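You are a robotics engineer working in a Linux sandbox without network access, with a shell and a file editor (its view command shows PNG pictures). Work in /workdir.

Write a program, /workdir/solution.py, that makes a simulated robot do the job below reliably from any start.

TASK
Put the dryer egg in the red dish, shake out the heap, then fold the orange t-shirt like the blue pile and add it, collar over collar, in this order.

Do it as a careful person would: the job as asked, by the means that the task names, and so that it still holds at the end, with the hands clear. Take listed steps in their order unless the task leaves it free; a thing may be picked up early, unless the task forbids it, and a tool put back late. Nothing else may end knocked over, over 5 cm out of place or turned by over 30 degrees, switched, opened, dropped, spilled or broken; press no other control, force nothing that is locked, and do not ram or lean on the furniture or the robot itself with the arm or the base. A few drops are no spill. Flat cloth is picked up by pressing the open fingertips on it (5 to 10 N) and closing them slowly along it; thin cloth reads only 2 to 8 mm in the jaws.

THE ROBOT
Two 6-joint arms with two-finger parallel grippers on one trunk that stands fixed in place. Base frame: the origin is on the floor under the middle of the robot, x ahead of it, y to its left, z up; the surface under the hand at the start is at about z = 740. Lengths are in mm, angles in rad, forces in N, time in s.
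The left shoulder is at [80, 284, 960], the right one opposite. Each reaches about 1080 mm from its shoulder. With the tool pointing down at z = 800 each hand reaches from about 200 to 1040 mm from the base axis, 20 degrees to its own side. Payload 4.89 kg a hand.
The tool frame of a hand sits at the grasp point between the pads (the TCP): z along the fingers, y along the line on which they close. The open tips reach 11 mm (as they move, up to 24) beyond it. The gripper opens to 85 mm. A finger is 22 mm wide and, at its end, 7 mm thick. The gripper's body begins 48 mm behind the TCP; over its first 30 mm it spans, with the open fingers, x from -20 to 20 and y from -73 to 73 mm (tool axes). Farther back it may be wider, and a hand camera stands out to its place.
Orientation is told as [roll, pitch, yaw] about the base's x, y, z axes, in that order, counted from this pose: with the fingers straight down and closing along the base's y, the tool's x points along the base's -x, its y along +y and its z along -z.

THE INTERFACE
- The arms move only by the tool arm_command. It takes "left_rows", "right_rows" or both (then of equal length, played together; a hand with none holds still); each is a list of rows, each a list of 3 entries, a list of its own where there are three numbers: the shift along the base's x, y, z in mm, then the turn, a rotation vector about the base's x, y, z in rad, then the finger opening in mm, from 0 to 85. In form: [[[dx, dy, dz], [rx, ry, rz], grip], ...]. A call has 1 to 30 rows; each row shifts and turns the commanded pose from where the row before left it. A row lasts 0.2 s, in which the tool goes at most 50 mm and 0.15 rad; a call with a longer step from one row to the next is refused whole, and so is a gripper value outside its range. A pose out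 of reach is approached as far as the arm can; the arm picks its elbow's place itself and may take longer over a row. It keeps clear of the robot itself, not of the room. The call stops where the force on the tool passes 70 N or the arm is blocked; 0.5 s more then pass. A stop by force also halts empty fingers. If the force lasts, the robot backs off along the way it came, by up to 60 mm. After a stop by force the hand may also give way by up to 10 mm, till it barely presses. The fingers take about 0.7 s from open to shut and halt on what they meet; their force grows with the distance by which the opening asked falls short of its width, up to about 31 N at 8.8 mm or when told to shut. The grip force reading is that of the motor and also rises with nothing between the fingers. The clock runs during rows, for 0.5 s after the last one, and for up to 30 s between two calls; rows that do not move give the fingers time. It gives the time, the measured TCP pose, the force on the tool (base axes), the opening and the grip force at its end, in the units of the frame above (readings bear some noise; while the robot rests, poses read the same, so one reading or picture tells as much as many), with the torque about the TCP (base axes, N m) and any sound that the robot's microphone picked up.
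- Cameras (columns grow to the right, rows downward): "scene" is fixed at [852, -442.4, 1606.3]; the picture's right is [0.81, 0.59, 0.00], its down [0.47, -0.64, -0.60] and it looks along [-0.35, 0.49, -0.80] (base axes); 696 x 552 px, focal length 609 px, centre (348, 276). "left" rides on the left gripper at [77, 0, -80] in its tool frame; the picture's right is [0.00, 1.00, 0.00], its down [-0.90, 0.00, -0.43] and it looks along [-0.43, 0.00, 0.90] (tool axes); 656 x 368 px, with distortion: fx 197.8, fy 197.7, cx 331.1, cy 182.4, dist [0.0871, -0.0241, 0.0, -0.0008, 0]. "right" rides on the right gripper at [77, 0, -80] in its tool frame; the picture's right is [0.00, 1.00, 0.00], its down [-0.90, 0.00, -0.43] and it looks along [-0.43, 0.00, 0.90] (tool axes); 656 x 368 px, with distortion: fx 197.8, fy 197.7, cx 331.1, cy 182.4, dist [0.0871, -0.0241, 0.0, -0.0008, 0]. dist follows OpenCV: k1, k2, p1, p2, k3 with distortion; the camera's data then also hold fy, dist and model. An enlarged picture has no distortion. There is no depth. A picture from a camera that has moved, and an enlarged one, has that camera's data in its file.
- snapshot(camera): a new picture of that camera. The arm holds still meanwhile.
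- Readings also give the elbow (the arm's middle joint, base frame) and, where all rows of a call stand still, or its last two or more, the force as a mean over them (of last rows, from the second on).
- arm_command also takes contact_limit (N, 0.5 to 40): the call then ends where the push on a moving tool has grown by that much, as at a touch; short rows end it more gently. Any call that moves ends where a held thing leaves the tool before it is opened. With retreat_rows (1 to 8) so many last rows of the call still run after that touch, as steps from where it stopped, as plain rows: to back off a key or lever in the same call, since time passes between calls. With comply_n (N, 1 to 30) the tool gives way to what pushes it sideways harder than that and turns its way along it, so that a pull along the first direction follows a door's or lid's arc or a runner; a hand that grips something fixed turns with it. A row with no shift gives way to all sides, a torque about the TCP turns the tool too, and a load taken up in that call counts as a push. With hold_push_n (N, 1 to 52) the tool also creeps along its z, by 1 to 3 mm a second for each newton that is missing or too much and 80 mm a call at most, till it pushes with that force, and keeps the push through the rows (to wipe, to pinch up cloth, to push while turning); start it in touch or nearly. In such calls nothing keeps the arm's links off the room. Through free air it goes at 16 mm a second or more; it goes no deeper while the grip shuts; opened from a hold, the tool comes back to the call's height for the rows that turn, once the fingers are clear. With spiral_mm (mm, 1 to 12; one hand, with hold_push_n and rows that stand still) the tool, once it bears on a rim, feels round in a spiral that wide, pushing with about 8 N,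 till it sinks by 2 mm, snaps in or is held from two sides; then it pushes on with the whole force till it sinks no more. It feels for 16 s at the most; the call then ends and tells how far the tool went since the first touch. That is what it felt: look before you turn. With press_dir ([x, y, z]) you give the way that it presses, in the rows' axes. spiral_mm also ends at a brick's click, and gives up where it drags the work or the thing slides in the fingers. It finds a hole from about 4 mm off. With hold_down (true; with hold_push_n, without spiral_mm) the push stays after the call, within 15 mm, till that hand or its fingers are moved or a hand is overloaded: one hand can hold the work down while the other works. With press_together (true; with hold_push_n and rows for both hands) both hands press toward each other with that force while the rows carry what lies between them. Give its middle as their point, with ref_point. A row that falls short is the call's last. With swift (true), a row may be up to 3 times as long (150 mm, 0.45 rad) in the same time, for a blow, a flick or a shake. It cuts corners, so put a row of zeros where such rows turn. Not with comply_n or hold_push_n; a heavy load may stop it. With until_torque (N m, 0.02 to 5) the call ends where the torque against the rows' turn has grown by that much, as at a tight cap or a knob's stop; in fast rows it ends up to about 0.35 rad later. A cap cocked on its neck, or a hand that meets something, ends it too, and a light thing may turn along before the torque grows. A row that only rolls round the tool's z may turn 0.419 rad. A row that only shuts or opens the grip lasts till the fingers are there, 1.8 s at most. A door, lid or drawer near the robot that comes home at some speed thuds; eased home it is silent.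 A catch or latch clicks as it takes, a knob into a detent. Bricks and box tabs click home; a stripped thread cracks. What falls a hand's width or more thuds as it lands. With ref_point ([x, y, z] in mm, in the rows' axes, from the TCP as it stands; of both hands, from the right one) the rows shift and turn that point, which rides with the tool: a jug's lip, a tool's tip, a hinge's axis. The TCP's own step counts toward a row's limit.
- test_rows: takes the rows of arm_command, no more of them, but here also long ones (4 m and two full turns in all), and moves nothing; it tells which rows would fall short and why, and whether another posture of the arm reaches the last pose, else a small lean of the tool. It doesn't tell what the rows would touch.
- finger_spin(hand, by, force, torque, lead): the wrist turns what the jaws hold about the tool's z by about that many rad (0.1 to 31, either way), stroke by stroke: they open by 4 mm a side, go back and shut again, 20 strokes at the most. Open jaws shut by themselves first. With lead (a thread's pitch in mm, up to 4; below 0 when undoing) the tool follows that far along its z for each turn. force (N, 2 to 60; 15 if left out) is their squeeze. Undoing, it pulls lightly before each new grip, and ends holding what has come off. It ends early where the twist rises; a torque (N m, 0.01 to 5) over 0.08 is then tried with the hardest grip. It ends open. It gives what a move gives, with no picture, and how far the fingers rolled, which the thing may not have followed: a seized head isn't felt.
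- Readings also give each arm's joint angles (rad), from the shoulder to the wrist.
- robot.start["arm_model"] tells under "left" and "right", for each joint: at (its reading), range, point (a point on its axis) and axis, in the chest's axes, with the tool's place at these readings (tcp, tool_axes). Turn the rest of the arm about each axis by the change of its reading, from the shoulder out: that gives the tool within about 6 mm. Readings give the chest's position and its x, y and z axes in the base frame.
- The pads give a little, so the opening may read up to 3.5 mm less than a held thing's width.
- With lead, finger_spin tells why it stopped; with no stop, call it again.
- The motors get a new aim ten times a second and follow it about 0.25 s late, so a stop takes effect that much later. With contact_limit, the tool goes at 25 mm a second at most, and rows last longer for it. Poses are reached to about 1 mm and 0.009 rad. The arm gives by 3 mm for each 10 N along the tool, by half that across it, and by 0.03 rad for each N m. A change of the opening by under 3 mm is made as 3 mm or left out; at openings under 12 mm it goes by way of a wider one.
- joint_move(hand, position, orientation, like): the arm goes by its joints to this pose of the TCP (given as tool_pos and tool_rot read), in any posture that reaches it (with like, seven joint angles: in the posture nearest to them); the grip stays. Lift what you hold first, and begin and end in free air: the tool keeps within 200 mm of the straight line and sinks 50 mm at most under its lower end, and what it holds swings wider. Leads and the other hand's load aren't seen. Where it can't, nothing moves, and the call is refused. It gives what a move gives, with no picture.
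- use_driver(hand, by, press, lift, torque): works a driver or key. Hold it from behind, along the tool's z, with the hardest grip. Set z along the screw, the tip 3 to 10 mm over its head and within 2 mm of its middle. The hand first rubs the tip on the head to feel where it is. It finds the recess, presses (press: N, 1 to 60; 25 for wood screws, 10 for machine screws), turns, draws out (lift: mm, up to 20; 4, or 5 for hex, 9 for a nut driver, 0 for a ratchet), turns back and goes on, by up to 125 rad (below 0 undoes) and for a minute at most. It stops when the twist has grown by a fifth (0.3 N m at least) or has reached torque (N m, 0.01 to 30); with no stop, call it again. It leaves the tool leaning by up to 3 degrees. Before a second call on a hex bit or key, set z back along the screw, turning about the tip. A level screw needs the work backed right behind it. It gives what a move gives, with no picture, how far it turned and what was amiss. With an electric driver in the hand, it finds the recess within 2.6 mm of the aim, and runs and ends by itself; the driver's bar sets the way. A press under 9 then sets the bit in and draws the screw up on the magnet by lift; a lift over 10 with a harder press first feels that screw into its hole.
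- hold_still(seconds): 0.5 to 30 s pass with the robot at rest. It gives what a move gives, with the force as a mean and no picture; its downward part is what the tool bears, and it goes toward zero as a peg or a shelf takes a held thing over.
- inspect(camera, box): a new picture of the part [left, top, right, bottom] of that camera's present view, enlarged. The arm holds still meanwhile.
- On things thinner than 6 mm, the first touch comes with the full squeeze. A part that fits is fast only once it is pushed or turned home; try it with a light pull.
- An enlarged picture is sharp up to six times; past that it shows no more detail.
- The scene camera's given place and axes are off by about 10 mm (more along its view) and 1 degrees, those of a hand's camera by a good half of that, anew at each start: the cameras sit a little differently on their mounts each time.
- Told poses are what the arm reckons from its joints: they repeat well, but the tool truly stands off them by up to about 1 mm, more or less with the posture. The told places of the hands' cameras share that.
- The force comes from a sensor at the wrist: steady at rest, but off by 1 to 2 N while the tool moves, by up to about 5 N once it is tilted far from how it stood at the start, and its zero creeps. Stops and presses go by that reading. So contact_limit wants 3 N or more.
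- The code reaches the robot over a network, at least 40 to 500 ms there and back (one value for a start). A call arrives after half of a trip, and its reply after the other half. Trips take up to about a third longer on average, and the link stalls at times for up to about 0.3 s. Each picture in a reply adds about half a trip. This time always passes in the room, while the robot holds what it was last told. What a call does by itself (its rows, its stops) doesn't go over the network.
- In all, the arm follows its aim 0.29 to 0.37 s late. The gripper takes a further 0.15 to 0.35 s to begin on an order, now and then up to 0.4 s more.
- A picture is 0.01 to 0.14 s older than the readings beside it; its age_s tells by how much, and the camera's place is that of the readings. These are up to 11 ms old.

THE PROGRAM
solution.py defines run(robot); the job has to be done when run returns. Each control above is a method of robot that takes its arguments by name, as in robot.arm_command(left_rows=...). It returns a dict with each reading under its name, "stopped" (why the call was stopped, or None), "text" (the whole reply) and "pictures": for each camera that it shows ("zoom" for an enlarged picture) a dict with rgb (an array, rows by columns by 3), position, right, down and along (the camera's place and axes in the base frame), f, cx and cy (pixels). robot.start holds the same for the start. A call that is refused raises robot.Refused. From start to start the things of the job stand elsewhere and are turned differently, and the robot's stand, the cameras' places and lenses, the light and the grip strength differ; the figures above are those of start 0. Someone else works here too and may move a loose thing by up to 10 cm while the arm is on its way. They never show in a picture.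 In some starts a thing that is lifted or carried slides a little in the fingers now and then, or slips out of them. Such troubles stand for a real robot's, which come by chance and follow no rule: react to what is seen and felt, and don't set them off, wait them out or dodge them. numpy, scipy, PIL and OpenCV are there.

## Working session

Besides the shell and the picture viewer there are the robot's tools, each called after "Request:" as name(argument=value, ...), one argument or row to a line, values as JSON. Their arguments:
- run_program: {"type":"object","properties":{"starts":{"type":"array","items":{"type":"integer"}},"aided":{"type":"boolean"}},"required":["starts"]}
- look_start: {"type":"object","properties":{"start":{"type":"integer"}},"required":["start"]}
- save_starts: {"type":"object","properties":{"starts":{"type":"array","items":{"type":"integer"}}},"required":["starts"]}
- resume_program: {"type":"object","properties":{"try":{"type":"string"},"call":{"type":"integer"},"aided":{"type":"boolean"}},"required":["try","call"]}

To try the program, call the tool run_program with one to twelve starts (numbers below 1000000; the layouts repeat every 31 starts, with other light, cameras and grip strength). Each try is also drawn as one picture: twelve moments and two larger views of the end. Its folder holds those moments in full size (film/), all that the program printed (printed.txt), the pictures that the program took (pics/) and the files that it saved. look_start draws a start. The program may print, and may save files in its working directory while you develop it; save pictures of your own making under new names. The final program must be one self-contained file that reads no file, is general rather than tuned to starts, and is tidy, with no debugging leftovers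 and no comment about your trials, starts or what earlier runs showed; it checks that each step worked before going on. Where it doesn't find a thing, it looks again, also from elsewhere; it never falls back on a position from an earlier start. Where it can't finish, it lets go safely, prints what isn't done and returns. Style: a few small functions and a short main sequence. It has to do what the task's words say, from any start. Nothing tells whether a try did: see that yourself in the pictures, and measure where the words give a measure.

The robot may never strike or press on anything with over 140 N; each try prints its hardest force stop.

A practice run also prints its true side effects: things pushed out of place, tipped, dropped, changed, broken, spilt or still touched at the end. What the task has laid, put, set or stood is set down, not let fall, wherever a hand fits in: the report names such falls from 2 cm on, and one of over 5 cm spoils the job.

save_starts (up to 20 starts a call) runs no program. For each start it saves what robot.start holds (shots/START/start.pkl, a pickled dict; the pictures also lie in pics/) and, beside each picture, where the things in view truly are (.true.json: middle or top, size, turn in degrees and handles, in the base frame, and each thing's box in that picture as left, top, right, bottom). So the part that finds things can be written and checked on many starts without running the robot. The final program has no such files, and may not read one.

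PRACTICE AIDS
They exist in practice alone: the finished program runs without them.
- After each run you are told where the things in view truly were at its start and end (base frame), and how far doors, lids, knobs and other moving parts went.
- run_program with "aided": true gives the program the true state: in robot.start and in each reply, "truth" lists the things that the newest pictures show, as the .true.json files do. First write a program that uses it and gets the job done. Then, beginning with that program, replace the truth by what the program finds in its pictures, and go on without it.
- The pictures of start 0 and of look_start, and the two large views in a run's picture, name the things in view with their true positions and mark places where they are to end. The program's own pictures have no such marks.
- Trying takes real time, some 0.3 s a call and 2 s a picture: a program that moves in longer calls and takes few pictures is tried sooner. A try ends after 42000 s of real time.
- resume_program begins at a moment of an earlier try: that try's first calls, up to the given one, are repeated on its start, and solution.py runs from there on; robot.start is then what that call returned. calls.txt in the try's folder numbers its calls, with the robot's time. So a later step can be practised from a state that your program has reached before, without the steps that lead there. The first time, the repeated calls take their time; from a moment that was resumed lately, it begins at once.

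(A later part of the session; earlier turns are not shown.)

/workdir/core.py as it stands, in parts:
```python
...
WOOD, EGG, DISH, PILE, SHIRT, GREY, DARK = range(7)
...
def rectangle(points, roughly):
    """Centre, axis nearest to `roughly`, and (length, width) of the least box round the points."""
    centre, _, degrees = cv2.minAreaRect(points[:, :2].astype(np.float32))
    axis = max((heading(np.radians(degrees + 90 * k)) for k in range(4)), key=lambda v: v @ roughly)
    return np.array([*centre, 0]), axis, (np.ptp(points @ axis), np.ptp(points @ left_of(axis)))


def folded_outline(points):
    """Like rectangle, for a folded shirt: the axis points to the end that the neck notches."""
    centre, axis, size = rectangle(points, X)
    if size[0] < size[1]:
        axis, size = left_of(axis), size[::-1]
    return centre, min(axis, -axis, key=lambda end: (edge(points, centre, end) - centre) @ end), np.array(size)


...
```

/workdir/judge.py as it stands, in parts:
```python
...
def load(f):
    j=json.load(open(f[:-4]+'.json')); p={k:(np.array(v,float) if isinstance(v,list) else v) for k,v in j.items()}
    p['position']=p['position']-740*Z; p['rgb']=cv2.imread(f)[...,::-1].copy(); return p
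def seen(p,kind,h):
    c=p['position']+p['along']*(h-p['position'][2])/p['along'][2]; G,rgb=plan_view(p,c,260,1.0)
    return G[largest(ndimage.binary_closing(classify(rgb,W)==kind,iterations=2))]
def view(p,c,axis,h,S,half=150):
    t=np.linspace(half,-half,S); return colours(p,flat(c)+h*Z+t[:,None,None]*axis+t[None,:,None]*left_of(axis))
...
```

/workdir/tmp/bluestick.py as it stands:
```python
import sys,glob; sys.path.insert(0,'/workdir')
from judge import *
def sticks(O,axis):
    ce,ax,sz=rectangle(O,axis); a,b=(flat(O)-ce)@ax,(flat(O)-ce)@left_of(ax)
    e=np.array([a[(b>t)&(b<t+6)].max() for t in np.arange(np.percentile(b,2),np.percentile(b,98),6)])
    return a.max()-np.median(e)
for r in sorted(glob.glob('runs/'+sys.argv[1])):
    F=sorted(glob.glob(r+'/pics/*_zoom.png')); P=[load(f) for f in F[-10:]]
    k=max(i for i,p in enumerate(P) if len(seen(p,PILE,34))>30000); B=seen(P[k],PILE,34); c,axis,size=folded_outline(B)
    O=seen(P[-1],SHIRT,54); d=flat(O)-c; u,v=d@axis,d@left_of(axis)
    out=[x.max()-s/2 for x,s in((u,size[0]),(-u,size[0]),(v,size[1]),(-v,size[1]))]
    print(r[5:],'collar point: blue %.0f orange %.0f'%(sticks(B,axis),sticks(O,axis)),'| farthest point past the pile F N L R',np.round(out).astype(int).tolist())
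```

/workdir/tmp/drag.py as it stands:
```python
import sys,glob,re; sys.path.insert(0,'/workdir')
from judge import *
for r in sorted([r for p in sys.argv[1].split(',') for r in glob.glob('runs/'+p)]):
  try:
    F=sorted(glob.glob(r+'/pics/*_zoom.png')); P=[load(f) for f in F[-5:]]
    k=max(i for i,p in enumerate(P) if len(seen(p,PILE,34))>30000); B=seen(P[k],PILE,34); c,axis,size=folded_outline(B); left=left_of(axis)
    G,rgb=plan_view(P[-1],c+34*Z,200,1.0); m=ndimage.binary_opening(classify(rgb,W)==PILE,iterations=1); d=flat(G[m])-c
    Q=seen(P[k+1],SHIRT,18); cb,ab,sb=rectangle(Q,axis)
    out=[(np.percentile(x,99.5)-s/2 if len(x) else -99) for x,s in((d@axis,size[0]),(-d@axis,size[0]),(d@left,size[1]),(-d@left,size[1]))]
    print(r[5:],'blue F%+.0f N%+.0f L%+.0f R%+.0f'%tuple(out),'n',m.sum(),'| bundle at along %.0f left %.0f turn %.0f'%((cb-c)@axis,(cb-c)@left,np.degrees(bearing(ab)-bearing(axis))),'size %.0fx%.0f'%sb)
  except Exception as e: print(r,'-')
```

```bash
cd /workdir && python tmp/necks.py '065_*'; python tmp/drag.py '065_*' | cut -d'|' -f1; python tmp/bluestick.py '065_*'; python judge.py '065_*' 300 6 b
```

```text
536 W179 neck 67 | moved -10 neck 89 left 80 95 114 | neck 101  85/86 86/75 91/68  off +0
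537 W176 neck 103 | moved +15 neck 102 left 79 82 79 | neck 101  82/69 91/74 89/70  off -6
538 W180 neck 74 | moved +8 neck 100 left 75 83 84 | neck 102  76/90 74/100 68/103  off +7
539 W178 neck 100 | moved -4 neck 95 left 79 86 97 | neck 101  83/74 88/74 97/71  off -4
540 W183 neck 105 | moved -5 neck 102 left 85 89 96 | neck 103  89/79 91/74 102/59  off -5
541 W181 neck 101 | moved +2 neck 93 left 77 82 89 | neck 99  84/81 81/86 80/89  off -1
542 W177 neck 90 | moved -2 neck 88 left 82 88 88 | neck 101  91/70 95/75 98/72  off -11
551 W178 neck 102 | moved +5 neck 96 left 73 81 85 | neck 101  78/79 80/83 81/84  off +1
553 W176 neck 99 | moved +4 neck 95 left 81 80 78 | neck 101  89/74 81/84 73/97  off -8
559 W181 neck 105 | moved -0 neck 97 left 83 88 94 | neck 103  87/73 90/80 93/72  off -7
560 W182 neck 105 | moved +2 neck 95 left 79 82 82 | neck 98  85/86 91/86 91/84  off +0
562 W178 neck 95 | moved -5 neck 84 left 89 97 103 | neck 99  93/75 93/79 93/77  off -9
[ 95.5   0.7  94.6  80.2  86.   90.7 100.7  85.2  78.   86.8  80.7  88.
  78.7]
[12.1  6.5  5.2  4.2  5.4 10.1  1.5  4.9  6.3  6.2  7.4 10.  12.3]
065_start536 blue F-105 N-0 L-107 R-2 n 670 
065_start537 blue F-19 N+0 L-80 R-3 n 519 
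065_start538 blue F-20 N-0 L-121 R-1 n 194 
065_start539 blue F+0 N-14 L-2 R-136 n 100 
065_start540 blue F-1 N-77 L-0 R-40 n 895 
065_start541 blue F-99 N-99 L-99 R-99 n 0 
065_start542 blue F-20 N+0 L-66 R-2 n 596 
065_start551 blue F-193 N-1 L-1 R-12 n 156 
065_start553 blue F-169 N+0 L-107 R-4 n 293 
065_start559 blue F-19 N-0 L-0 R-29 n 2810 
065_start560 blue F-1 N-0 L-68 R-12 n 768 
065_start562 blue F-2 N-0 L-73 R-9 n 670 
065_start536 collar point: blue 9 orange 14 | farthest point past the pile F N L R [0, -6, 4, 1]
065_start537 collar point: blue 9 orange 10 | farthest point past the pile F N L R [-2, -7, 3, -4]
065_start538 collar point: blue 9 orange 9 | farthest point past the pile F N L R [-4, 2, 3, -1]
065_start539 collar point: blue 9 orange 10 | farthest point past the pile F N L R [4, 2, 2, 3]
065_start540 collar point: blue 10 orange 14 | farthest point past the pile F N L R [-4, -2, -7, 4]
065_start541 collar point: blue 9 orange 12 | farthest point past the pile F N L R [-4, 0, 3, 5]
065_start542 collar point: blue 9 orange 10 | farthest point past the pile F N L R [-1, -8, 12, -8]
065_start551 collar point: blue 9 orange 8 | farthest point past the pile F N L R [-11, 5, 2, -2]
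065_start553 collar point: blue 8 orange 8 | farthest point past the pile F N L R [-2, -6, 7, 6]
065_start559 collar point: blue 9 orange 15 | farthest point past the pile F N L R [-11, -7, -7, 10]
065_start560 collar point: blue 9 orange 15 | farthest point past the pile F N L R [-1, -8, 11, 12]
065_start562 collar point: blue 9 orange 6 | farthest point past the pile F N L R [-7, -4, 0, 2]
065_start536 pile 221x179 -5x+2 -1d fill 0.86 F-7 N-8 L+1 R-3 stick [13, 1, 2, 10] spread: the collar is pleated or tucked under
065_start537 pile 217x176 -9x-1 +0d fill 0.88 F-8 N-8 L+1 R-6 stick [11, 3, 3, 2] spread: the collar is pleated or tucked under
065_start538 pile 221x180 -8x-0 +3d fill 0.91 F-10 N-0 L+1 R-3 stick [10, 1, 1, 2] spread: the collar is pleated or tucked under
065_start539 pile 220x178 -1x-0 +6d fill 0.91 F-3 N+0 L-0 R+1 stick [11, 1, 2, 3] 
065_start540 pile 224x183 -4x-10 -2d fill 0.91 F-7 N-4 L-11 R+1 stick [14, 1, 5, 3] 
065_start541 pile 221x181 -1x+6 -2d fill 0.88 F-8 N-2 L+2 R+1 stick [12, 2, 2, 5] 
065_start542 pile 218x177 -9x+4 +1d fill 0.92 F-6 N-9 L+10 R-10 stick [9, 1, 1, 3] 
065_start551 pile 220x178 -6x-2 +1d fill 0.90 F-15 N+3 L+1 R-5 stick [8, 3, 1, 2] 
065_start553 pile 216x176 -6x+9 -3d fill 0.90 F-8 N-7 L+5 R+4 stick [7, 3, 1, 5] 
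065_start559 pile 227x181 -18x-0 -3d fill 0.87 F-17 N-9 L-9 R+7 stick [17, 0, 1, 3] 
065_start560 pile 224x182 -9x+23 -2d fill 0.87 F-9 N-10 L+10 R+9 stick [16, 2, 3, 3] 
065_start562 pile 220x178 -14x+1 +1d fill 0.91 F-11 N-7 L-2 R-0 stick [6, 3, 2, 1] 
```

View /workdir/tmp/v.png

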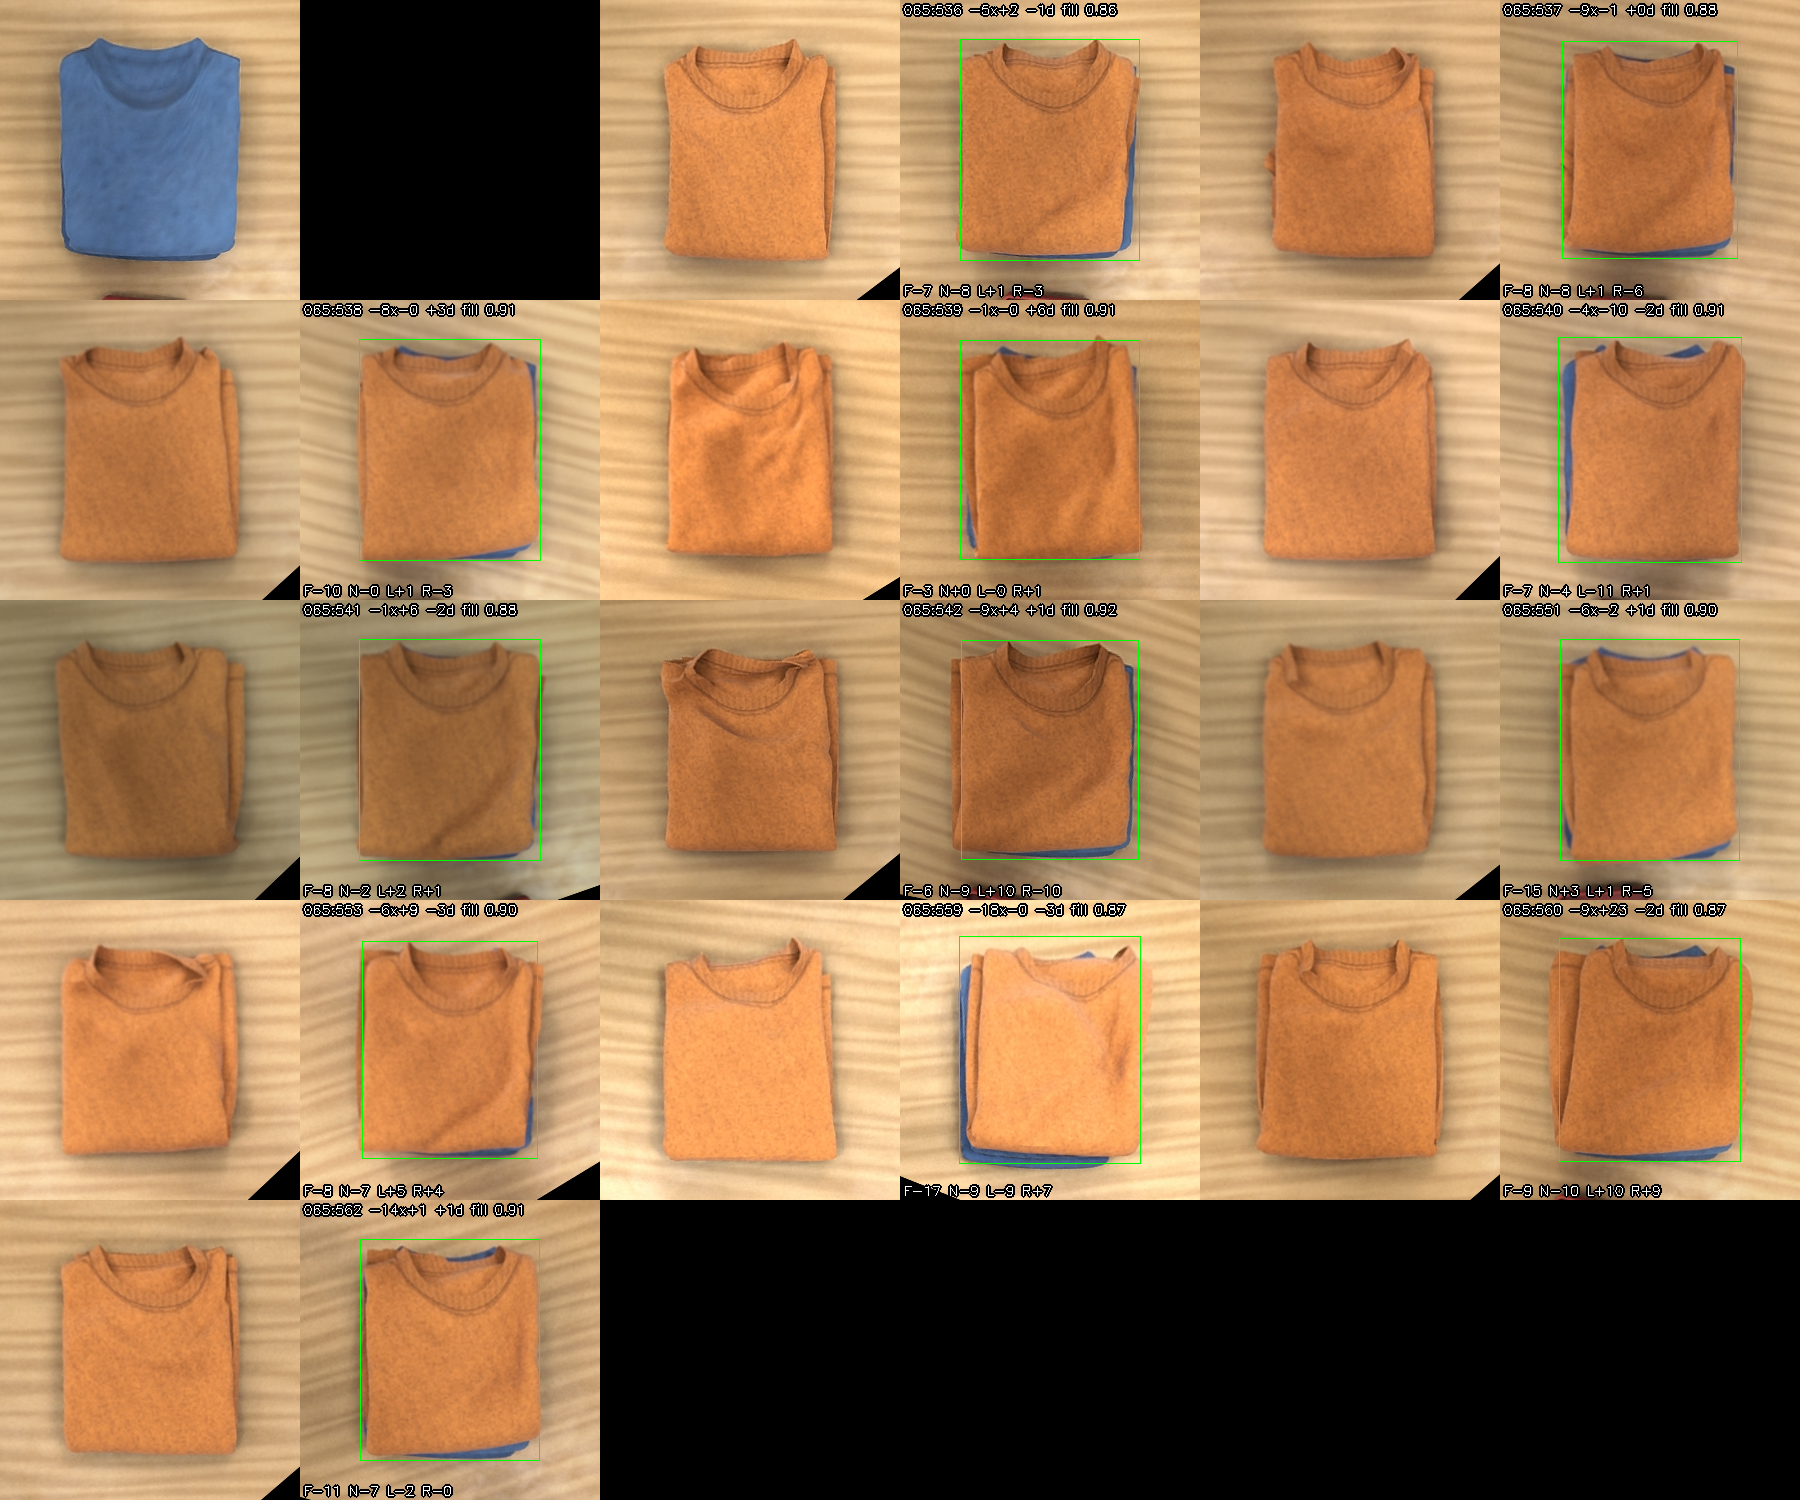

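Request:
run_program(
  starts=[543,544,545,546,547,548,549,550,552,554,555,556],
)

```text
start 543: the program ran to its end; ended at 274 s after 143 calls; force stops 0; side effects: none; picture: runs/066_start543/film.png
truly, at the start (base frame, mm): dryer egg middle [556.0, -88.0, 761.0], turned 172.0 degrees; egg dish top [619.0, -312.0, 745.0], turned -87.0 degrees; orange t-shirt middle [802.0, 325.0, 770.0], its own corners (two of the hem, then the upper outer ends) [[769.0, 318.0, 748.0], [793.0, 308.0, 741.0], [848.0, 232.0, 741.0], [788.0, 428.0, 742.0]], the middle of its top edge [847.0, 336.0, 742.0], 21% lying open; red dish middle [619.0, -312.0, 755.0], turned -87.0 degrees
truly, at the end (base frame, mm): dryer egg middle [625.0, -313.0, 766.0], turned 133.0 degrees; egg dish top [619.0, -312.0, 745.0], turned -87.0 degrees; orange t-shirt middle [812.0, -324.0, 797.0], its own corners (two of the hem, then the upper outer ends) [[908.0, -290.0, 792.0], [907.0, -348.0, 790.0], [828.0, -270.0, 790.0], [821.0, -358.0, 795.0]], the middle of its top edge [912.0, -327.0, 785.0], 25% lying open

start 544: the program ran to its end; ended at 294 s after 143 calls; force stops 0; side effects: none; picture: runs/066_start544/film.png
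truly, at the start (base frame, mm): dryer egg middle [576.0, -86.0, 761.0], turned 155.0 degrees; egg dish top [595.0, -330.0, 745.0], turned -85.0 degrees; orange t-shirt middle [705.0, 393.0, 771.0], its own corners (two of the hem, then the upper outer ends) [[675.0, 378.0, 748.0], [701.0, 375.0, 741.0], [774.0, 316.0, 741.0], [665.0, 489.0, 742.0]], the middle of its top edge [746.0, 416.0, 742.0], 21% lying open; red dish middle [595.0, -330.0, 755.0], turned -85.0 degrees; folded blue t-shirt middle [820.0, -335.0, 771.0], turned -99.0 degrees; folded blue t-shirt middle [818.0, -337.0, 750.0], turned -102.0 degrees
truly, at the end (base frame, mm): dryer egg middle [597.0, -327.0, 766.0], turned 128.0 degrees; egg dish top [595.0, -330.0, 745.0], turned -85.0 degrees; orange t-shirt middle [808.0, -335.0, 798.0], its own corners (two of the hem, then the upper outer ends) [[888.0, -320.0, 800.0], [899.0, -387.0, 796.0], [817.0, -281.0, 796.0], [806.0, -384.0, 795.0]], the middle of its top edge [905.0, -356.0, 792.0], 23% lying open

start 545: the program ran to its end; ended at 298 s after 144 calls; force stops 0; side effects: none; picture: runs/066_start545/film.png
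truly, at the start (base frame, mm): dryer egg middle [308.0, -200.0, 761.0], turned -176.0 degrees; egg dish top [362.0, -381.0, 745.0], turned -86.0 degrees; orange t-shirt middle [475.0, 325.0, 771.0], its own corners (two of the hem, then the upper outer ends) [[451.0, 301.0, 748.0], [477.0, 306.0, 741.0], [564.0, 270.0, 741.0], [410.0, 405.0, 742.0]], the middle of its top edge [509.0, 358.0, 742.0], 22% lying open; folded blue t-shirt middle [577.0, -372.0, 771.0], turned -101.0 degrees; folded blue t-shirt middle [575.0, -373.0, 750.0], turned -104.0 degrees; red dish middle [362.0, -381.0, 755.0], turned -86.0 degrees
truly, at the end (base frame, mm): dryer egg middle [357.0, -378.0, 766.0], turned -141.0 degrees; egg dish top [362.0, -381.0, 745.0], turned -86.0 degrees; orange t-shirt middle [563.0, -366.0, 796.0], its own corners (two of the hem, then the upper outer ends) [[671.0, -365.0, 791.0], [650.0, -408.0, 796.0], [551.0, -339.0, 795.0], [547.0, -388.0, 795.0]], the middle of its top edge [664.0, -388.0, 788.0], 24% lying open; red dish middle [362.0, -381.0, 755.0], turned -86.0 degrees; folded blue t-shirt middle [577.0, -372.0, 771.0], turned -101.0 degrees

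start 546: the program ran to its end; ended at 283 s after 145 calls; force stops 0; side effects: none; picture: runs/066_start546/film.png
truly, at the start (base frame, mm): dryer egg middle [479.0, -169.0, 761.0], turned 167.0 degrees; egg dish top [443.0, -345.0, 745.0], turned -97.0 degrees; orange t-shirt middle [636.0, 341.0, 771.0], its own corners (two of the hem, then the upper outer ends) [[606.0, 327.0, 748.0], [632.0, 323.0, 741.0], [703.0, 261.0, 741.0], [599.0, 438.0, 742.0]], the middle of its top edge [678.0, 363.0, 742.0], 22% lying open; red dish middle [443.0, -345.0, 755.0], turned -97.0 degrees; folded blue t-shirt middle [662.0, -342.0, 771.0], turned -104.0 degrees; folded blue t-shirt middle [660.0, -340.0, 750.0], turned -107.0 degrees
truly, at the end (base frame, mm): dryer egg middle [432.0, -343.0, 766.0], turned -153.0 degrees; egg dish top [443.0, -345.0, 745.0], turned -97.0 degrees; orange t-shirt middle [650.0, -334.0, 795.0], its own corners (two of the hem, then the upper outer ends) [[755.0, -331.0, 790.0], [730.0, -367.0, 790.0], [651.0, -286.0, 790.0], [650.0, -389.0, 794.0]], the middle of its top edge [751.0, -365.0, 785.0], 25% lying open; red dish middle [443.0, -345.0, 755.0], turned -97.0 degrees

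start 547: the program ran to its end; ended at 316 s after 145 calls; force stops 0; side effects: none; picture: runs/066_start547/film.png
truly, at the start (base frame, mm): dryer egg middle [461.0, -55.0, 761.0], turned 166.0 degrees; egg dish top [490.0, -281.0, 745.0], turned -84.0 degrees; orange t-shirt middle [696.0, 414.0, 771.0], its own corners (two of the hem, then the upper outer ends) [[664.0, 402.0, 748.0], [690.0, 395.0, 741.0], [755.0, 328.0, 741.0], [667.0, 513.0, 742.0]], the middle of its top edge [739.0, 431.0, 742.0], 21% lying open; folded blue t-shirt middle [704.0, -270.0, 771.0], turned -87.0 degrees; red dish middle [490.0, -281.0, 755.0], turned -84.0 degrees; folded blue t-shirt middle [703.0, -265.0, 750.0], turned -90.0 degrees
truly, at the end (base frame, mm): dryer egg middle [492.0, -280.0, 766.0], turned 131.0 degrees; egg dish top [490.0, -281.0, 745.0], turned -84.0 degrees; orange t-shirt middle [688.0, -266.0, 797.0], its own corners (two of the hem, then the upper outer ends) [[784.0, -239.0, 792.0], [786.0, -297.0, 790.0], [686.0, -218.0, 790.0], [696.0, -300.0, 797.0]], the middle of its top edge [786.0, -259.0, 794.0], 24% lying open

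start 548: the program ran to its end; ended at 307 s after 140 calls; force stops 0; side effects: none; picture: runs/066_start548/film.png
truly, at the start (base frame, mm): dryer egg middle [444.0, -198.0, 761.0], turned 180.0 degrees; egg dish top [432.0, -337.0, 745.0], turned -101.0 degrees; orange t-shirt middle [659.0, 303.0, 771.0], its own corners (two of the hem, then the upper outer ends) [[629.0, 288.0, 748.0], [656.0, 285.0, 741.0], [729.0, 226.0, 741.0], [619.0, 399.0, 742.0]], the middle of its top edge [700.0, 326.0, 742.0], 21% lying open; folded blue t-shirt middle [666.0, -356.0, 771.0], turned -97.0 degrees; folded blue t-shirt middle [664.0, -359.0, 750.0], turned -100.0 degrees; red dish middle [432.0, -337.0, 755.0], turned -101.0 degrees
truly, at the end (base frame, mm): dryer egg middle [434.0, -336.0, 766.0], turned -154.0 degrees; egg dish top [432.0, -337.0, 745.0], turned -101.0 degrees; orange t-shirt middle [649.0, -355.0, 796.0], its own corners (two of the hem, then the upper outer ends) [[756.0, -351.0, 791.0], [745.0, -404.0, 796.0], [659.0, -297.0, 798.0], [658.0, -389.0, 797.0]], the middle of its top edge [747.0, -362.0, 793.0], 24% lying open; red dish middle [432.0, -337.0, 755.0], turned -101.0 degrees

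start 549: the program ran to its end; ended at 282 s after 136 calls; force stops 0; side effects: none; picture: runs/066_start549/film.png
truly, at the start (base frame, mm): dryer egg middle [394.0, -102.0, 761.0], turned 161.0 degrees; egg dish top [388.0, -282.0, 745.0], turned -79.0 degrees; orange t-shirt middle [523.0, 337.0, 770.0], its own corners (two of the hem, then the upper outer ends) [[490.0, 335.0, 748.0], [512.0, 321.0, 741.0], [555.0, 238.0, 741.0], [526.0, 441.0, 742.0]], the middle of its top edge [570.0, 341.0, 742.0], 22% lying open; folded blue t-shirt middle [617.0, -315.0, 771.0], turned -74.0 degrees; folded blue t-shirt middle [616.0, -306.0, 750.0], turned -77.0 degrees; red dish middle [388.0, -282.0, 755.0], turned -79.0 degrees
truly, at the end (base frame, mm): dryer egg middle [392.0, -280.0, 766.0], turned 139.0 degrees; egg dish top [388.0, -282.0, 745.0], turned -79.0 degrees; orange t-shirt middle [601.0, -314.0, 795.0], its own corners (two of the hem, then the upper outer ends) [[687.0, -255.0, 791.0], [690.0, -299.0, 790.0], [567.0, -284.0, 796.0], [634.0, -359.0, 794.0]], the middle of its top edge [703.0, -291.0, 795.0], 25% lying open; red dish middle [388.0, -282.0, 755.0], turned -79.0 degrees

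start 550: the program ran to its end; ended at 312 s after 146 calls; force stops 0; side effects: none; picture: runs/066_start550/film.png
truly, at the start (base frame, mm): dryer egg middle [419.0, -21.0, 761.0], turned 165.0 degrees; egg dish top [426.0, -204.0, 745.0], turned -96.0 degrees; orange t-shirt middle [655.0, 466.0, 771.0], its own corners (two of the hem, then the upper outer ends) [[623.0, 456.0, 748.0], [648.0, 448.0, 741.0], [710.0, 378.0, 741.0], [632.0, 567.0, 742.0]], the middle of its top edge [699.0, 481.0, 742.0], 21% lying open; folded blue t-shirt middle [669.0, -216.0, 771.0], turned -101.0 degrees; folded blue t-shirt middle [667.0, -216.0, 750.0], turned -104.0 degrees; red dish middle [426.0, -204.0, 755.0], turned -96.0 degrees
truly, at the end (base frame, mm): dryer egg middle [428.0, -202.0, 766.0], turned 125.0 degrees; egg dish top [426.0, -204.0, 745.0], turned -96.0 degrees; orange t-shirt middle [662.0, -210.0, 795.0], its own corners (two of the hem, then the upper outer ends) [[766.0, -204.0, 796.0], [739.0, -263.0, 790.0], [709.0, -159.0, 790.0], [663.0, -227.0, 791.0]], the middle of its top edge [769.0, -223.0, 786.0], 25% lying open

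start 552: the program ran to its end; ended at 308 s after 141 calls; force stops 0; side effects: none; picture: runs/066_start552/film.png
truly, at the start (base frame, mm): dryer egg middle [619.0, -230.0, 761.0], turned 175.0 degrees; egg dish top [583.0, -400.0, 745.0], turned -88.0 degrees; orange t-shirt middle [704.0, 238.0, 770.0], its own corners (two of the hem, then the upper outer ends) [[671.0, 239.0, 748.0], [692.0, 223.0, 741.0], [727.0, 136.0, 741.0], [716.0, 341.0, 742.0]], the middle of its top edge [751.0, 238.0, 742.0], 21% lying open; red dish middle [583.0, -400.0, 755.0], turned -88.0 degrees; folded blue t-shirt middle [804.0, -417.0, 771.0], turned -88.0 degrees; folded blue t-shirt middle [802.0, -413.0, 750.0], turned -91.0 degrees
truly, at the end (base frame, mm): dryer egg middle [588.0, -396.0, 766.0], turned -142.0 degrees; egg dish top [583.0, -400.0, 745.0], turned -88.0 degrees; orange t-shirt middle [792.0, -415.0, 797.0], its own corners (two of the hem, then the upper outer ends) [[893.0, -384.0, 796.0], [869.0, -414.0, 794.0], [812.0, -380.0, 790.0], [800.0, -451.0, 794.0]], the middle of its top edge [876.0, -415.0, 789.0], 23% lying open; red dish middle [583.0, -400.0, 755.0], turned -88.0 degrees

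start 554: the program ran to its end; ended at 337 s after 144 calls; force stops 0; side effects: none; picture: runs/066_start554/film.png
truly, at the start (base frame, mm): dryer egg middle [587.0, -36.0, 761.0], turned -178.0 degrees; egg dish top [585.0, -213.0, 745.0], turned -92.0 degrees; orange t-shirt middle [719.0, 433.0, 770.0], its own corners (two of the hem, then the upper outer ends) [[686.0, 427.0, 748.0], [710.0, 416.0, 741.0], [763.0, 339.0, 741.0], [707.0, 536.0, 742.0]], the middle of its top edge [765.0, 443.0, 742.0], 21% lying open; red dish middle [585.0, -213.0, 755.0], turned -92.0 degrees; folded blue t-shirt middle [818.0, -212.0, 771.0], turned -87.0 degrees; folded blue t-shirt middle [817.0, -207.0, 750.0], turned -90.0 degrees
truly, at the end (base frame, mm): dryer egg middle [594.0, -208.0, 766.0], turned -146.0 degrees; egg dish top [585.0, -213.0, 745.0], turned -92.0 degrees; orange t-shirt middle [804.0, -208.0, 796.0], its own corners (two of the hem, then the upper outer ends) [[909.0, -191.0, 790.0], [905.0, -232.0, 795.0], [825.0, -141.0, 793.0], [796.0, -257.0, 794.0]], the middle of its top edge [902.0, -216.0, 795.0], 24% lying open

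start 555: the program ran to its end; ended at 264 s after 149 calls; force stops 0; side effects: none; picture: runs/066_start555/film.png
truly, at the start (base frame, mm): dryer egg middle [415.0, -158.0, 761.0], turned 169.0 degrees; egg dish top [420.0, -324.0, 745.0], turned -92.0 degrees; orange t-shirt middle [657.0, 320.0, 771.0], its own corners (two of the hem, then the upper outer ends) [[630.0, 299.0, 748.0], [657.0, 300.0, 741.0], [739.0, 255.0, 741.0], [602.0, 407.0, 742.0]], the middle of its top edge [694.0, 349.0, 742.0], 21% lying open; folded blue t-shirt middle [665.0, -289.0, 771.0], turned -78.0 degrees; folded blue t-shirt middle [664.0, -280.0, 750.0], turned -81.0 degrees; red dish middle [420.0, -324.0, 755.0], turned -92.0 degrees
truly, at the end (base frame, mm): dryer egg middle [420.0, -322.0, 766.0], turned 120.0 degrees; egg dish top [420.0, -324.0, 745.0], turned -92.0 degrees; orange t-shirt middle [650.0, -296.0, 797.0], its own corners (two of the hem, then the upper outer ends) [[736.0, -243.0, 798.0], [746.0, -282.0, 801.0], [647.0, -247.0, 790.0], [657.0, -331.0, 794.0]], the middle of its top edge [750.0, -270.0, 802.0], 23% lying open; red dish middle [420.0, -324.0, 755.0], turned -92.0 degrees

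start 556: the program ran to its end; ended at 259 s after 141 calls; force stops 0; side effects: none; picture: runs/066_start556/film.png
truly, at the start (base frame, mm): dryer egg middle [529.0, -158.0, 761.0], turned -180.0 degrees; egg dish top [520.0, -380.0, 745.0], turned -92.0 degrees; orange t-shirt middle [734.0, 335.0, 771.0], its own corners (two of the hem, then the upper outer ends) [[710.0, 311.0, 748.0], [736.0, 316.0, 741.0], [823.0, 279.0, 741.0], [669.0, 415.0, 742.0]], the middle of its top edge [768.0, 368.0, 742.0], 21% lying open; red dish middle [520.0, -380.0, 755.0], turned -92.0 degrees; folded blue t-shirt middle [759.0, -339.0, 771.0], turned -102.0 degrees; folded blue t-shirt middle [757.0, -339.0, 750.0], turned -105.0 degrees
truly, at the end (base frame, mm): dryer egg middle [519.0, -376.0, 766.0], turned -148.0 degrees; egg dish top [520.0, -380.0, 745.0], turned -92.0 degrees; orange t-shirt middle [750.0, -336.0, 795.0], its own corners (two of the hem, then the upper outer ends) [[855.0, -339.0, 792.0], [830.0, -370.0, 794.0], [788.0, -288.0, 791.0], [748.0, -370.0, 794.0]], the middle of its top edge [849.0, -355.0, 790.0], 25% lying open; red dish middle [520.0, -380.0, 755.0], turned -92.0 degrees
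```

```bash
cd /workdir && python tmp/necks.py '066_*' | tail -14 | cut -c1-110; python tmp/drag.py '066_*' | cut -d'|' -f1; python tmp/bluestick.py '066_*'; python judge.py '066_*' 300 6 b
```

```text
543 W176 neck 98 | moved -10 neck 90 left 80 91 109 | neck 97  89/78 91/77 95/67  off -6
544 W179 neck 101 | moved -7 neck 96 left 81 89 101 | neck 100  88/74 96/72 94/64  off -7
545 W178 neck 101 | moved +0 neck 94 left 80 86 90 | neck 96  82/78 84/82 86/81  off -2
546 W185 neck 104 | moved +3 neck 99 left 81 86 90 | neck 104  87/78 91/78 95/78  off -4
547 W173 neck 96 | moved -4 neck 89 left 76 80 82 | neck 95  80/80 79/88 72/95  off -0
548 W177 neck 96 | moved +6 neck 90 left 75 78 76 | neck 97  80/75 82/85 81/88  off -3
549 W176 neck 100 | moved +2 neck 93 left 86 88 88 | neck 101  91/70 89/78 84/84  off -11
550 W182 neck 104 | moved +8 neck 93 left 69 75 76 | neck 98  76/92 80/93 82/91  off +8
552 W185 neck 93 | moved -1 neck 86 left 78 88 103 | neck 91  82/89 86/81 89/73  off +3
554 W174 neck 104 | moved -1 neck 95 left 74 82 82 | neck 101  78/81 76/91 62/98  off +2
555 W175 neck 99 | moved +5 neck 90 left 76 77 79 | neck 96  81/75 85/78 86/69  off -3
556 W174 neck 99 | moved -12 neck 92 left 79 89 105 | neck 98  82/89 85/80 92/70  off +3
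[99.7 -0.9 92.3 78.  84.1 90.  97.8 83.1 79.9 85.4 81.8 84.8 79.9]
[ 3.2  5.9  3.4  4.3  5.2 11.2  3.3  4.6  6.5  5.6  5.8  9.3 11. ]
066_start543 blue F-7 N+0 L-1 R-10 n 763 
066_start544 blue F-19 N-0 L-1 R-13 n 995 
066_start545 blue F-18 N-0 L-115 R-1 n 296 
066_start546 blue F-21 N-0 L-95 R-1 n 358 
066_start547 blue F-0 N+0 L-35 R-5 n 1024 
066_start548 blue F-26 N-184 L-0 R-174 n 16 
066_start549 blue F-204 N-0 L-91 R-9 n 420 
066_start550 blue F-168 N-0 L-49 R-4 n 1319 
066_start552 blue F-2 N-0 L-41 R-4 n 1014 
066_start554 blue F-122 N-1 L-32 R-2 n 1160 
066_start555 blue F-1 N-17 L-0 R-125 n 674 
066_start556 blue F-207 N+0 L-71 R-20 n 403 
066_start543 collar point: blue 9 orange 17 | farthest point past the pile F N L R [3, -9, 4, 4]
066_start544 collar point: blue 9 orange 9 | farthest point past the pile F N L R [-5, -10, -4, 4]
066_start545 collar point: blue 9 orange 11 | farthest point past the pile F N L R [-4, -2, 3, -3]
066_start546 collar point: blue 9 orange 14 | farthest point past the pile F N L R [4, -5, 4, -3]
066_start547 collar point: blue 8 orange 9 | farthest point past the pile F N L R [-11, -6, 9, -2]
066_start548 collar point: blue 8 orange 6 | farthest point past the pile F N L R [-9, -1, -3, 5]
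066_start549 collar point: blue 9 orange 14 | farthest point past the pile F N L R [1, -2, 9, -4]
066_start550 collar point: blue 9 orange 9 | farthest point past the pile F N L R [8, -11, 6, 2]
066_start552 collar point: blue 10 orange 8 | farthest point past the pile F N L R [-7, -3, 1, 1]
066_start554 collar point: blue 9 orange 6 | farthest point past the pile F N L R [-4, -11, 3, 2]
066_start555 collar point: blue 9 orange 10 | farthest point past the pile F N L R [-3, 1, -11, 3]
066_start556 collar point: blue 9 orange 8 | farthest point past the pile F N L R [1, -7, 5, 1]
066_start543 pile 217x176 -7x+8 +0d fill 0.87 F-5 N-11 L+3 R+3 stick [17, 1, 2, 1] 
066_start544 pile 220x179 -14x-2 -1d fill 0.89 F-9 N-12 L-6 R+1 stick [7, 1, 4, 7] 
066_start545 pile 219x178 -4x-5 -2d fill 0.90 F-8 N-4 L-0 R-7 stick [10, 3, 1, 4] 
066_start546 pile 227x185 -2x+1 +0d fill 0.89 F-3 N-7 L+2 R-5 stick [14, 2, 1, 5] 
066_start547 pile 212x173 -17x+7 +1d fill 0.91 F-15 N-7 L+7 R-4 stick [9, 2, 1, 1] 
066_start548 pile 217x177 -8x-1 -2d fill 0.93 F-12 N-2 L-5 R+2 stick [6, 1, 2, 3] 
066_start549 pile 218x176 -3x+3 +2d fill 0.89 F-4 N-3 L+8 R-6 stick [15, 4, 1, 1] 
066_start550 pile 223x182 -2x+4 -4d fill 0.89 F+1 N-13 L+5 R-1 stick [7, 6, 1, 3] 
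066_start552 pile 227x185 -15x+3 +2d fill 0.88 F-12 N-6 L-0 R-2 stick [7, 3, 1, 10] 
066_start554 pile 216x174 -16x+3 -1d fill 0.90 F-6 N-13 L+2 R-1 stick [7, 2, 1, 10] 
066_start555 pile 215x175 -4x-7 +1d fill 0.91 F-8 N-1 L-12 R+1 stick [9, 2, 3, 2] 
066_start556 pile 214x174 -7x+0 -2d fill 0.93 F-5 N-9 L+2 R-2 stick [7, 4, 2, 1] 
```

View /workdir/tmp/v.png

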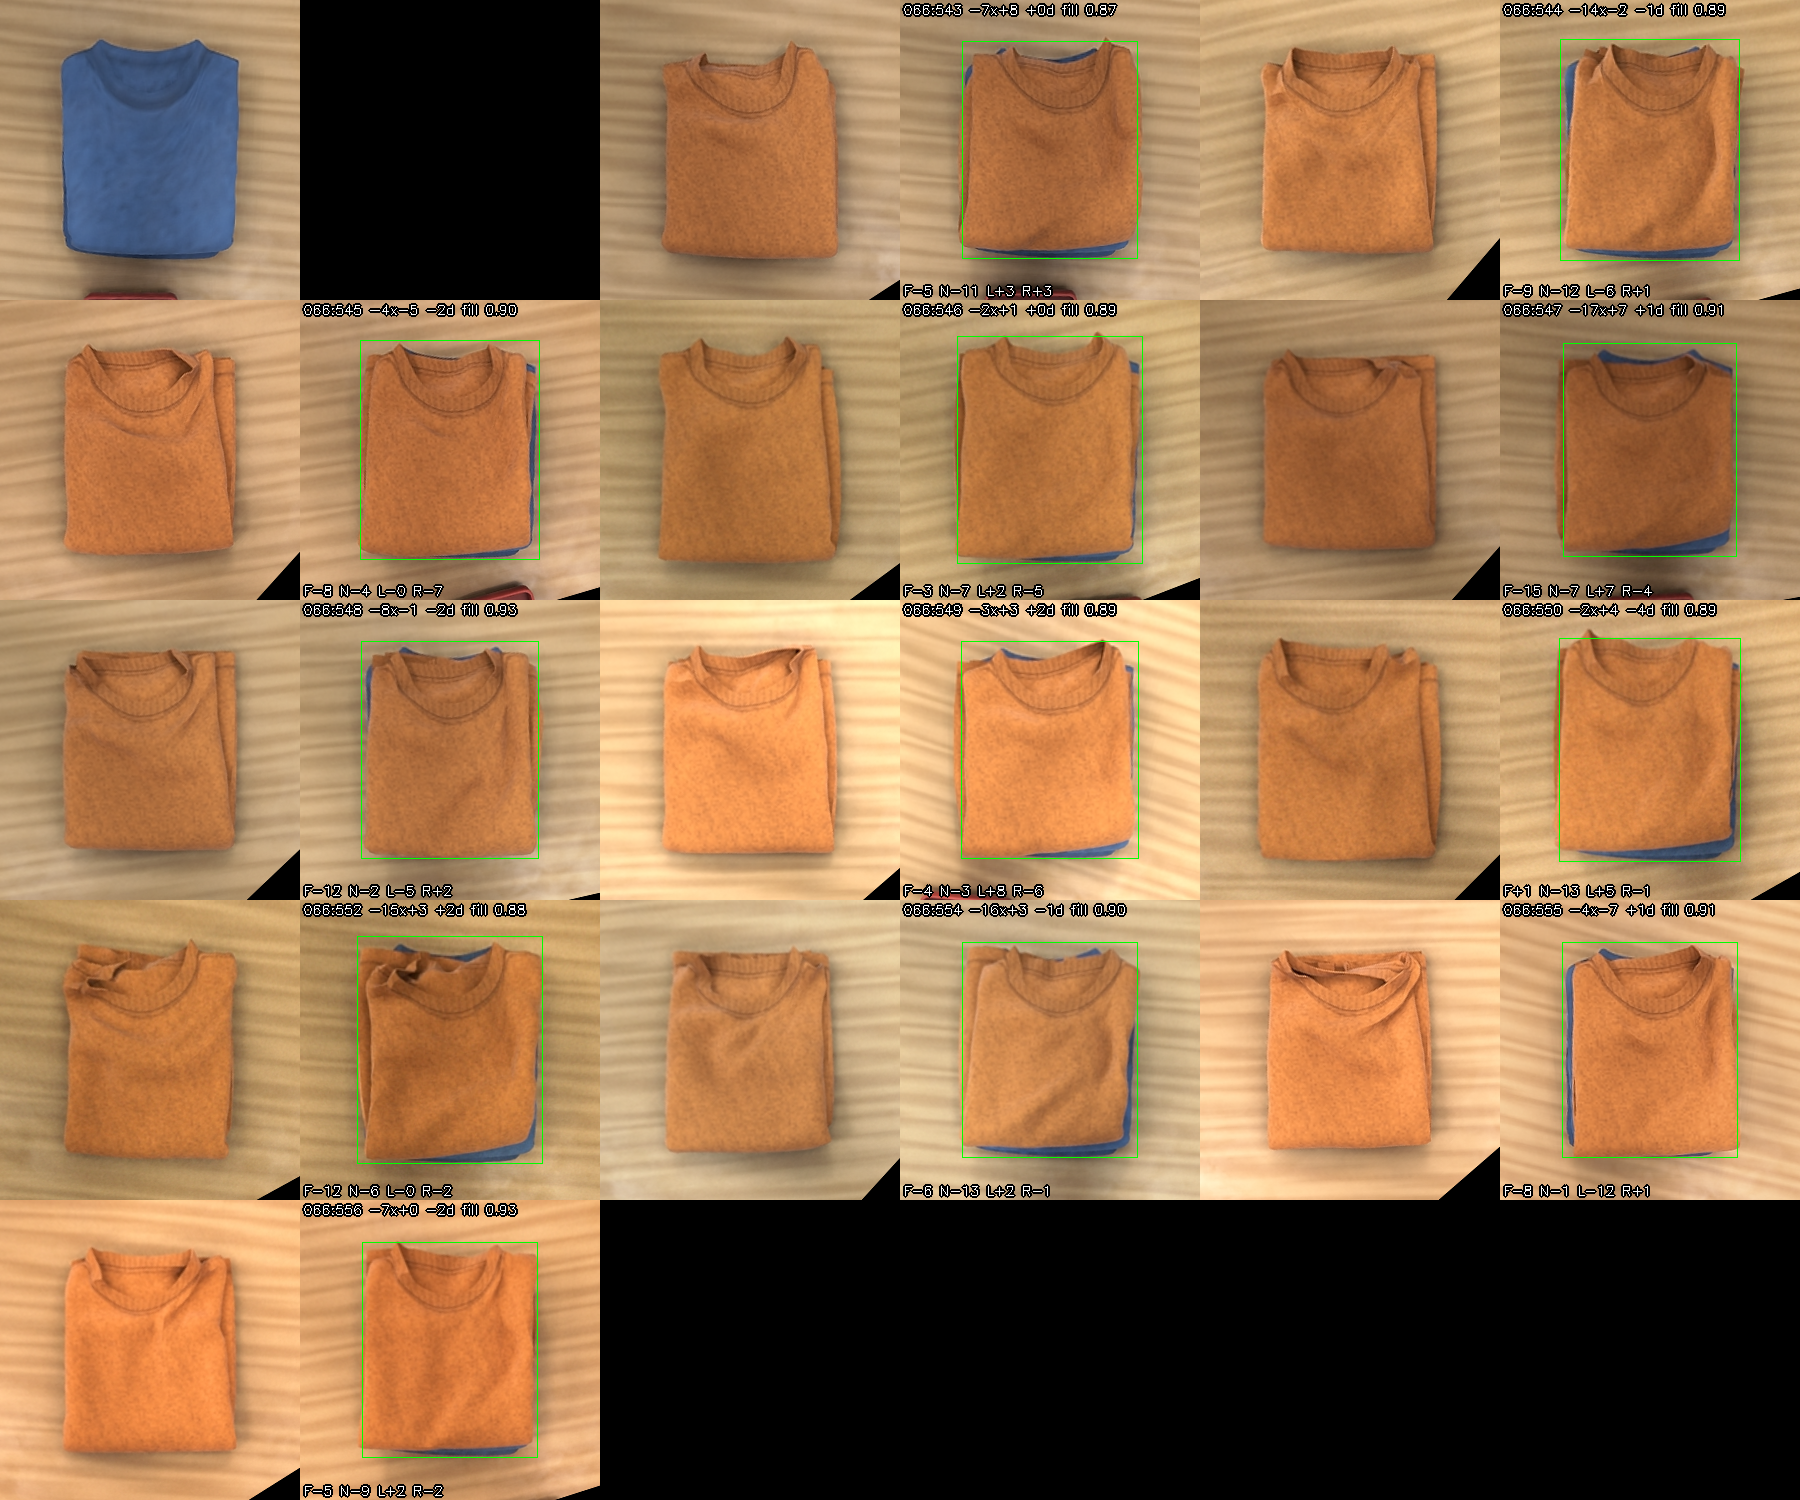

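```bash
cd /workdir && cat > tmp/one.py <<'E'
import sys,glob; sys.path.insert(0,'/workdir')
from judge import *
r='runs/'+sys.argv[1]; P=[load(f) for f in sorted(glob.glob(r+'/pics/*_zoom.png'))][-14:]
k=max(i for i,p in enumerate(P) if len(seen(p,PILE,34))>30000); B=seen(P[k],PILE,34); c,axis,size=folded_outline(B)
Q=seen(P[k+1],SHIRT,18); cb,ab,_=rectangle(Q,axis); S=seen(P[k-2],SHIRT,6); cs,ax,_=rectangle(S,ab)
a=[view(p,cs-120*ax,-ax,4,450,200) for p in (P[k-7],P[k-4],P[k-2])]
b=[view(P[k+1],cb,ab,18,450,150),view(P[-1],c,axis,54,450,150),view(P[k],c,axis,34,450,150)]
cv2.imwrite('tmp/v.png',np.vstack([np.hstack(a),np.hstack(b)])[...,::-1])
E
python tmp/one.py 066_start552; sed -n 100,125p runs/066_start552/calls.txt | tr '\n' ';'
```

```text
100 214.4 s inspect;101 216.1 s arm_command;102 216.4 s inspect;103 222.5 s arm_command;104 224.8 s arm_command;105 226.1 s arm_command;106 227.2 s arm_command;107 229.5 s arm_command;108 233.2 s arm_command;109 235.4 s arm_command;110 237.2 s arm_command;111 239.5 s arm_command;112 243.2 s arm_command;113 243.5 s inspect;114 245.2 s arm_command;115 245.4 s inspect;116 250.4 s arm_command;117 251.9 s arm_command;118 253.2 s arm_command;119 256.1 s arm_command;120 259.2 s arm_command;121 262.1 s arm_command;122 262.3 s snapshot;123 265.7 s arm_command;124 267.4 s arm_command;125 269.2 s arm_command;
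```

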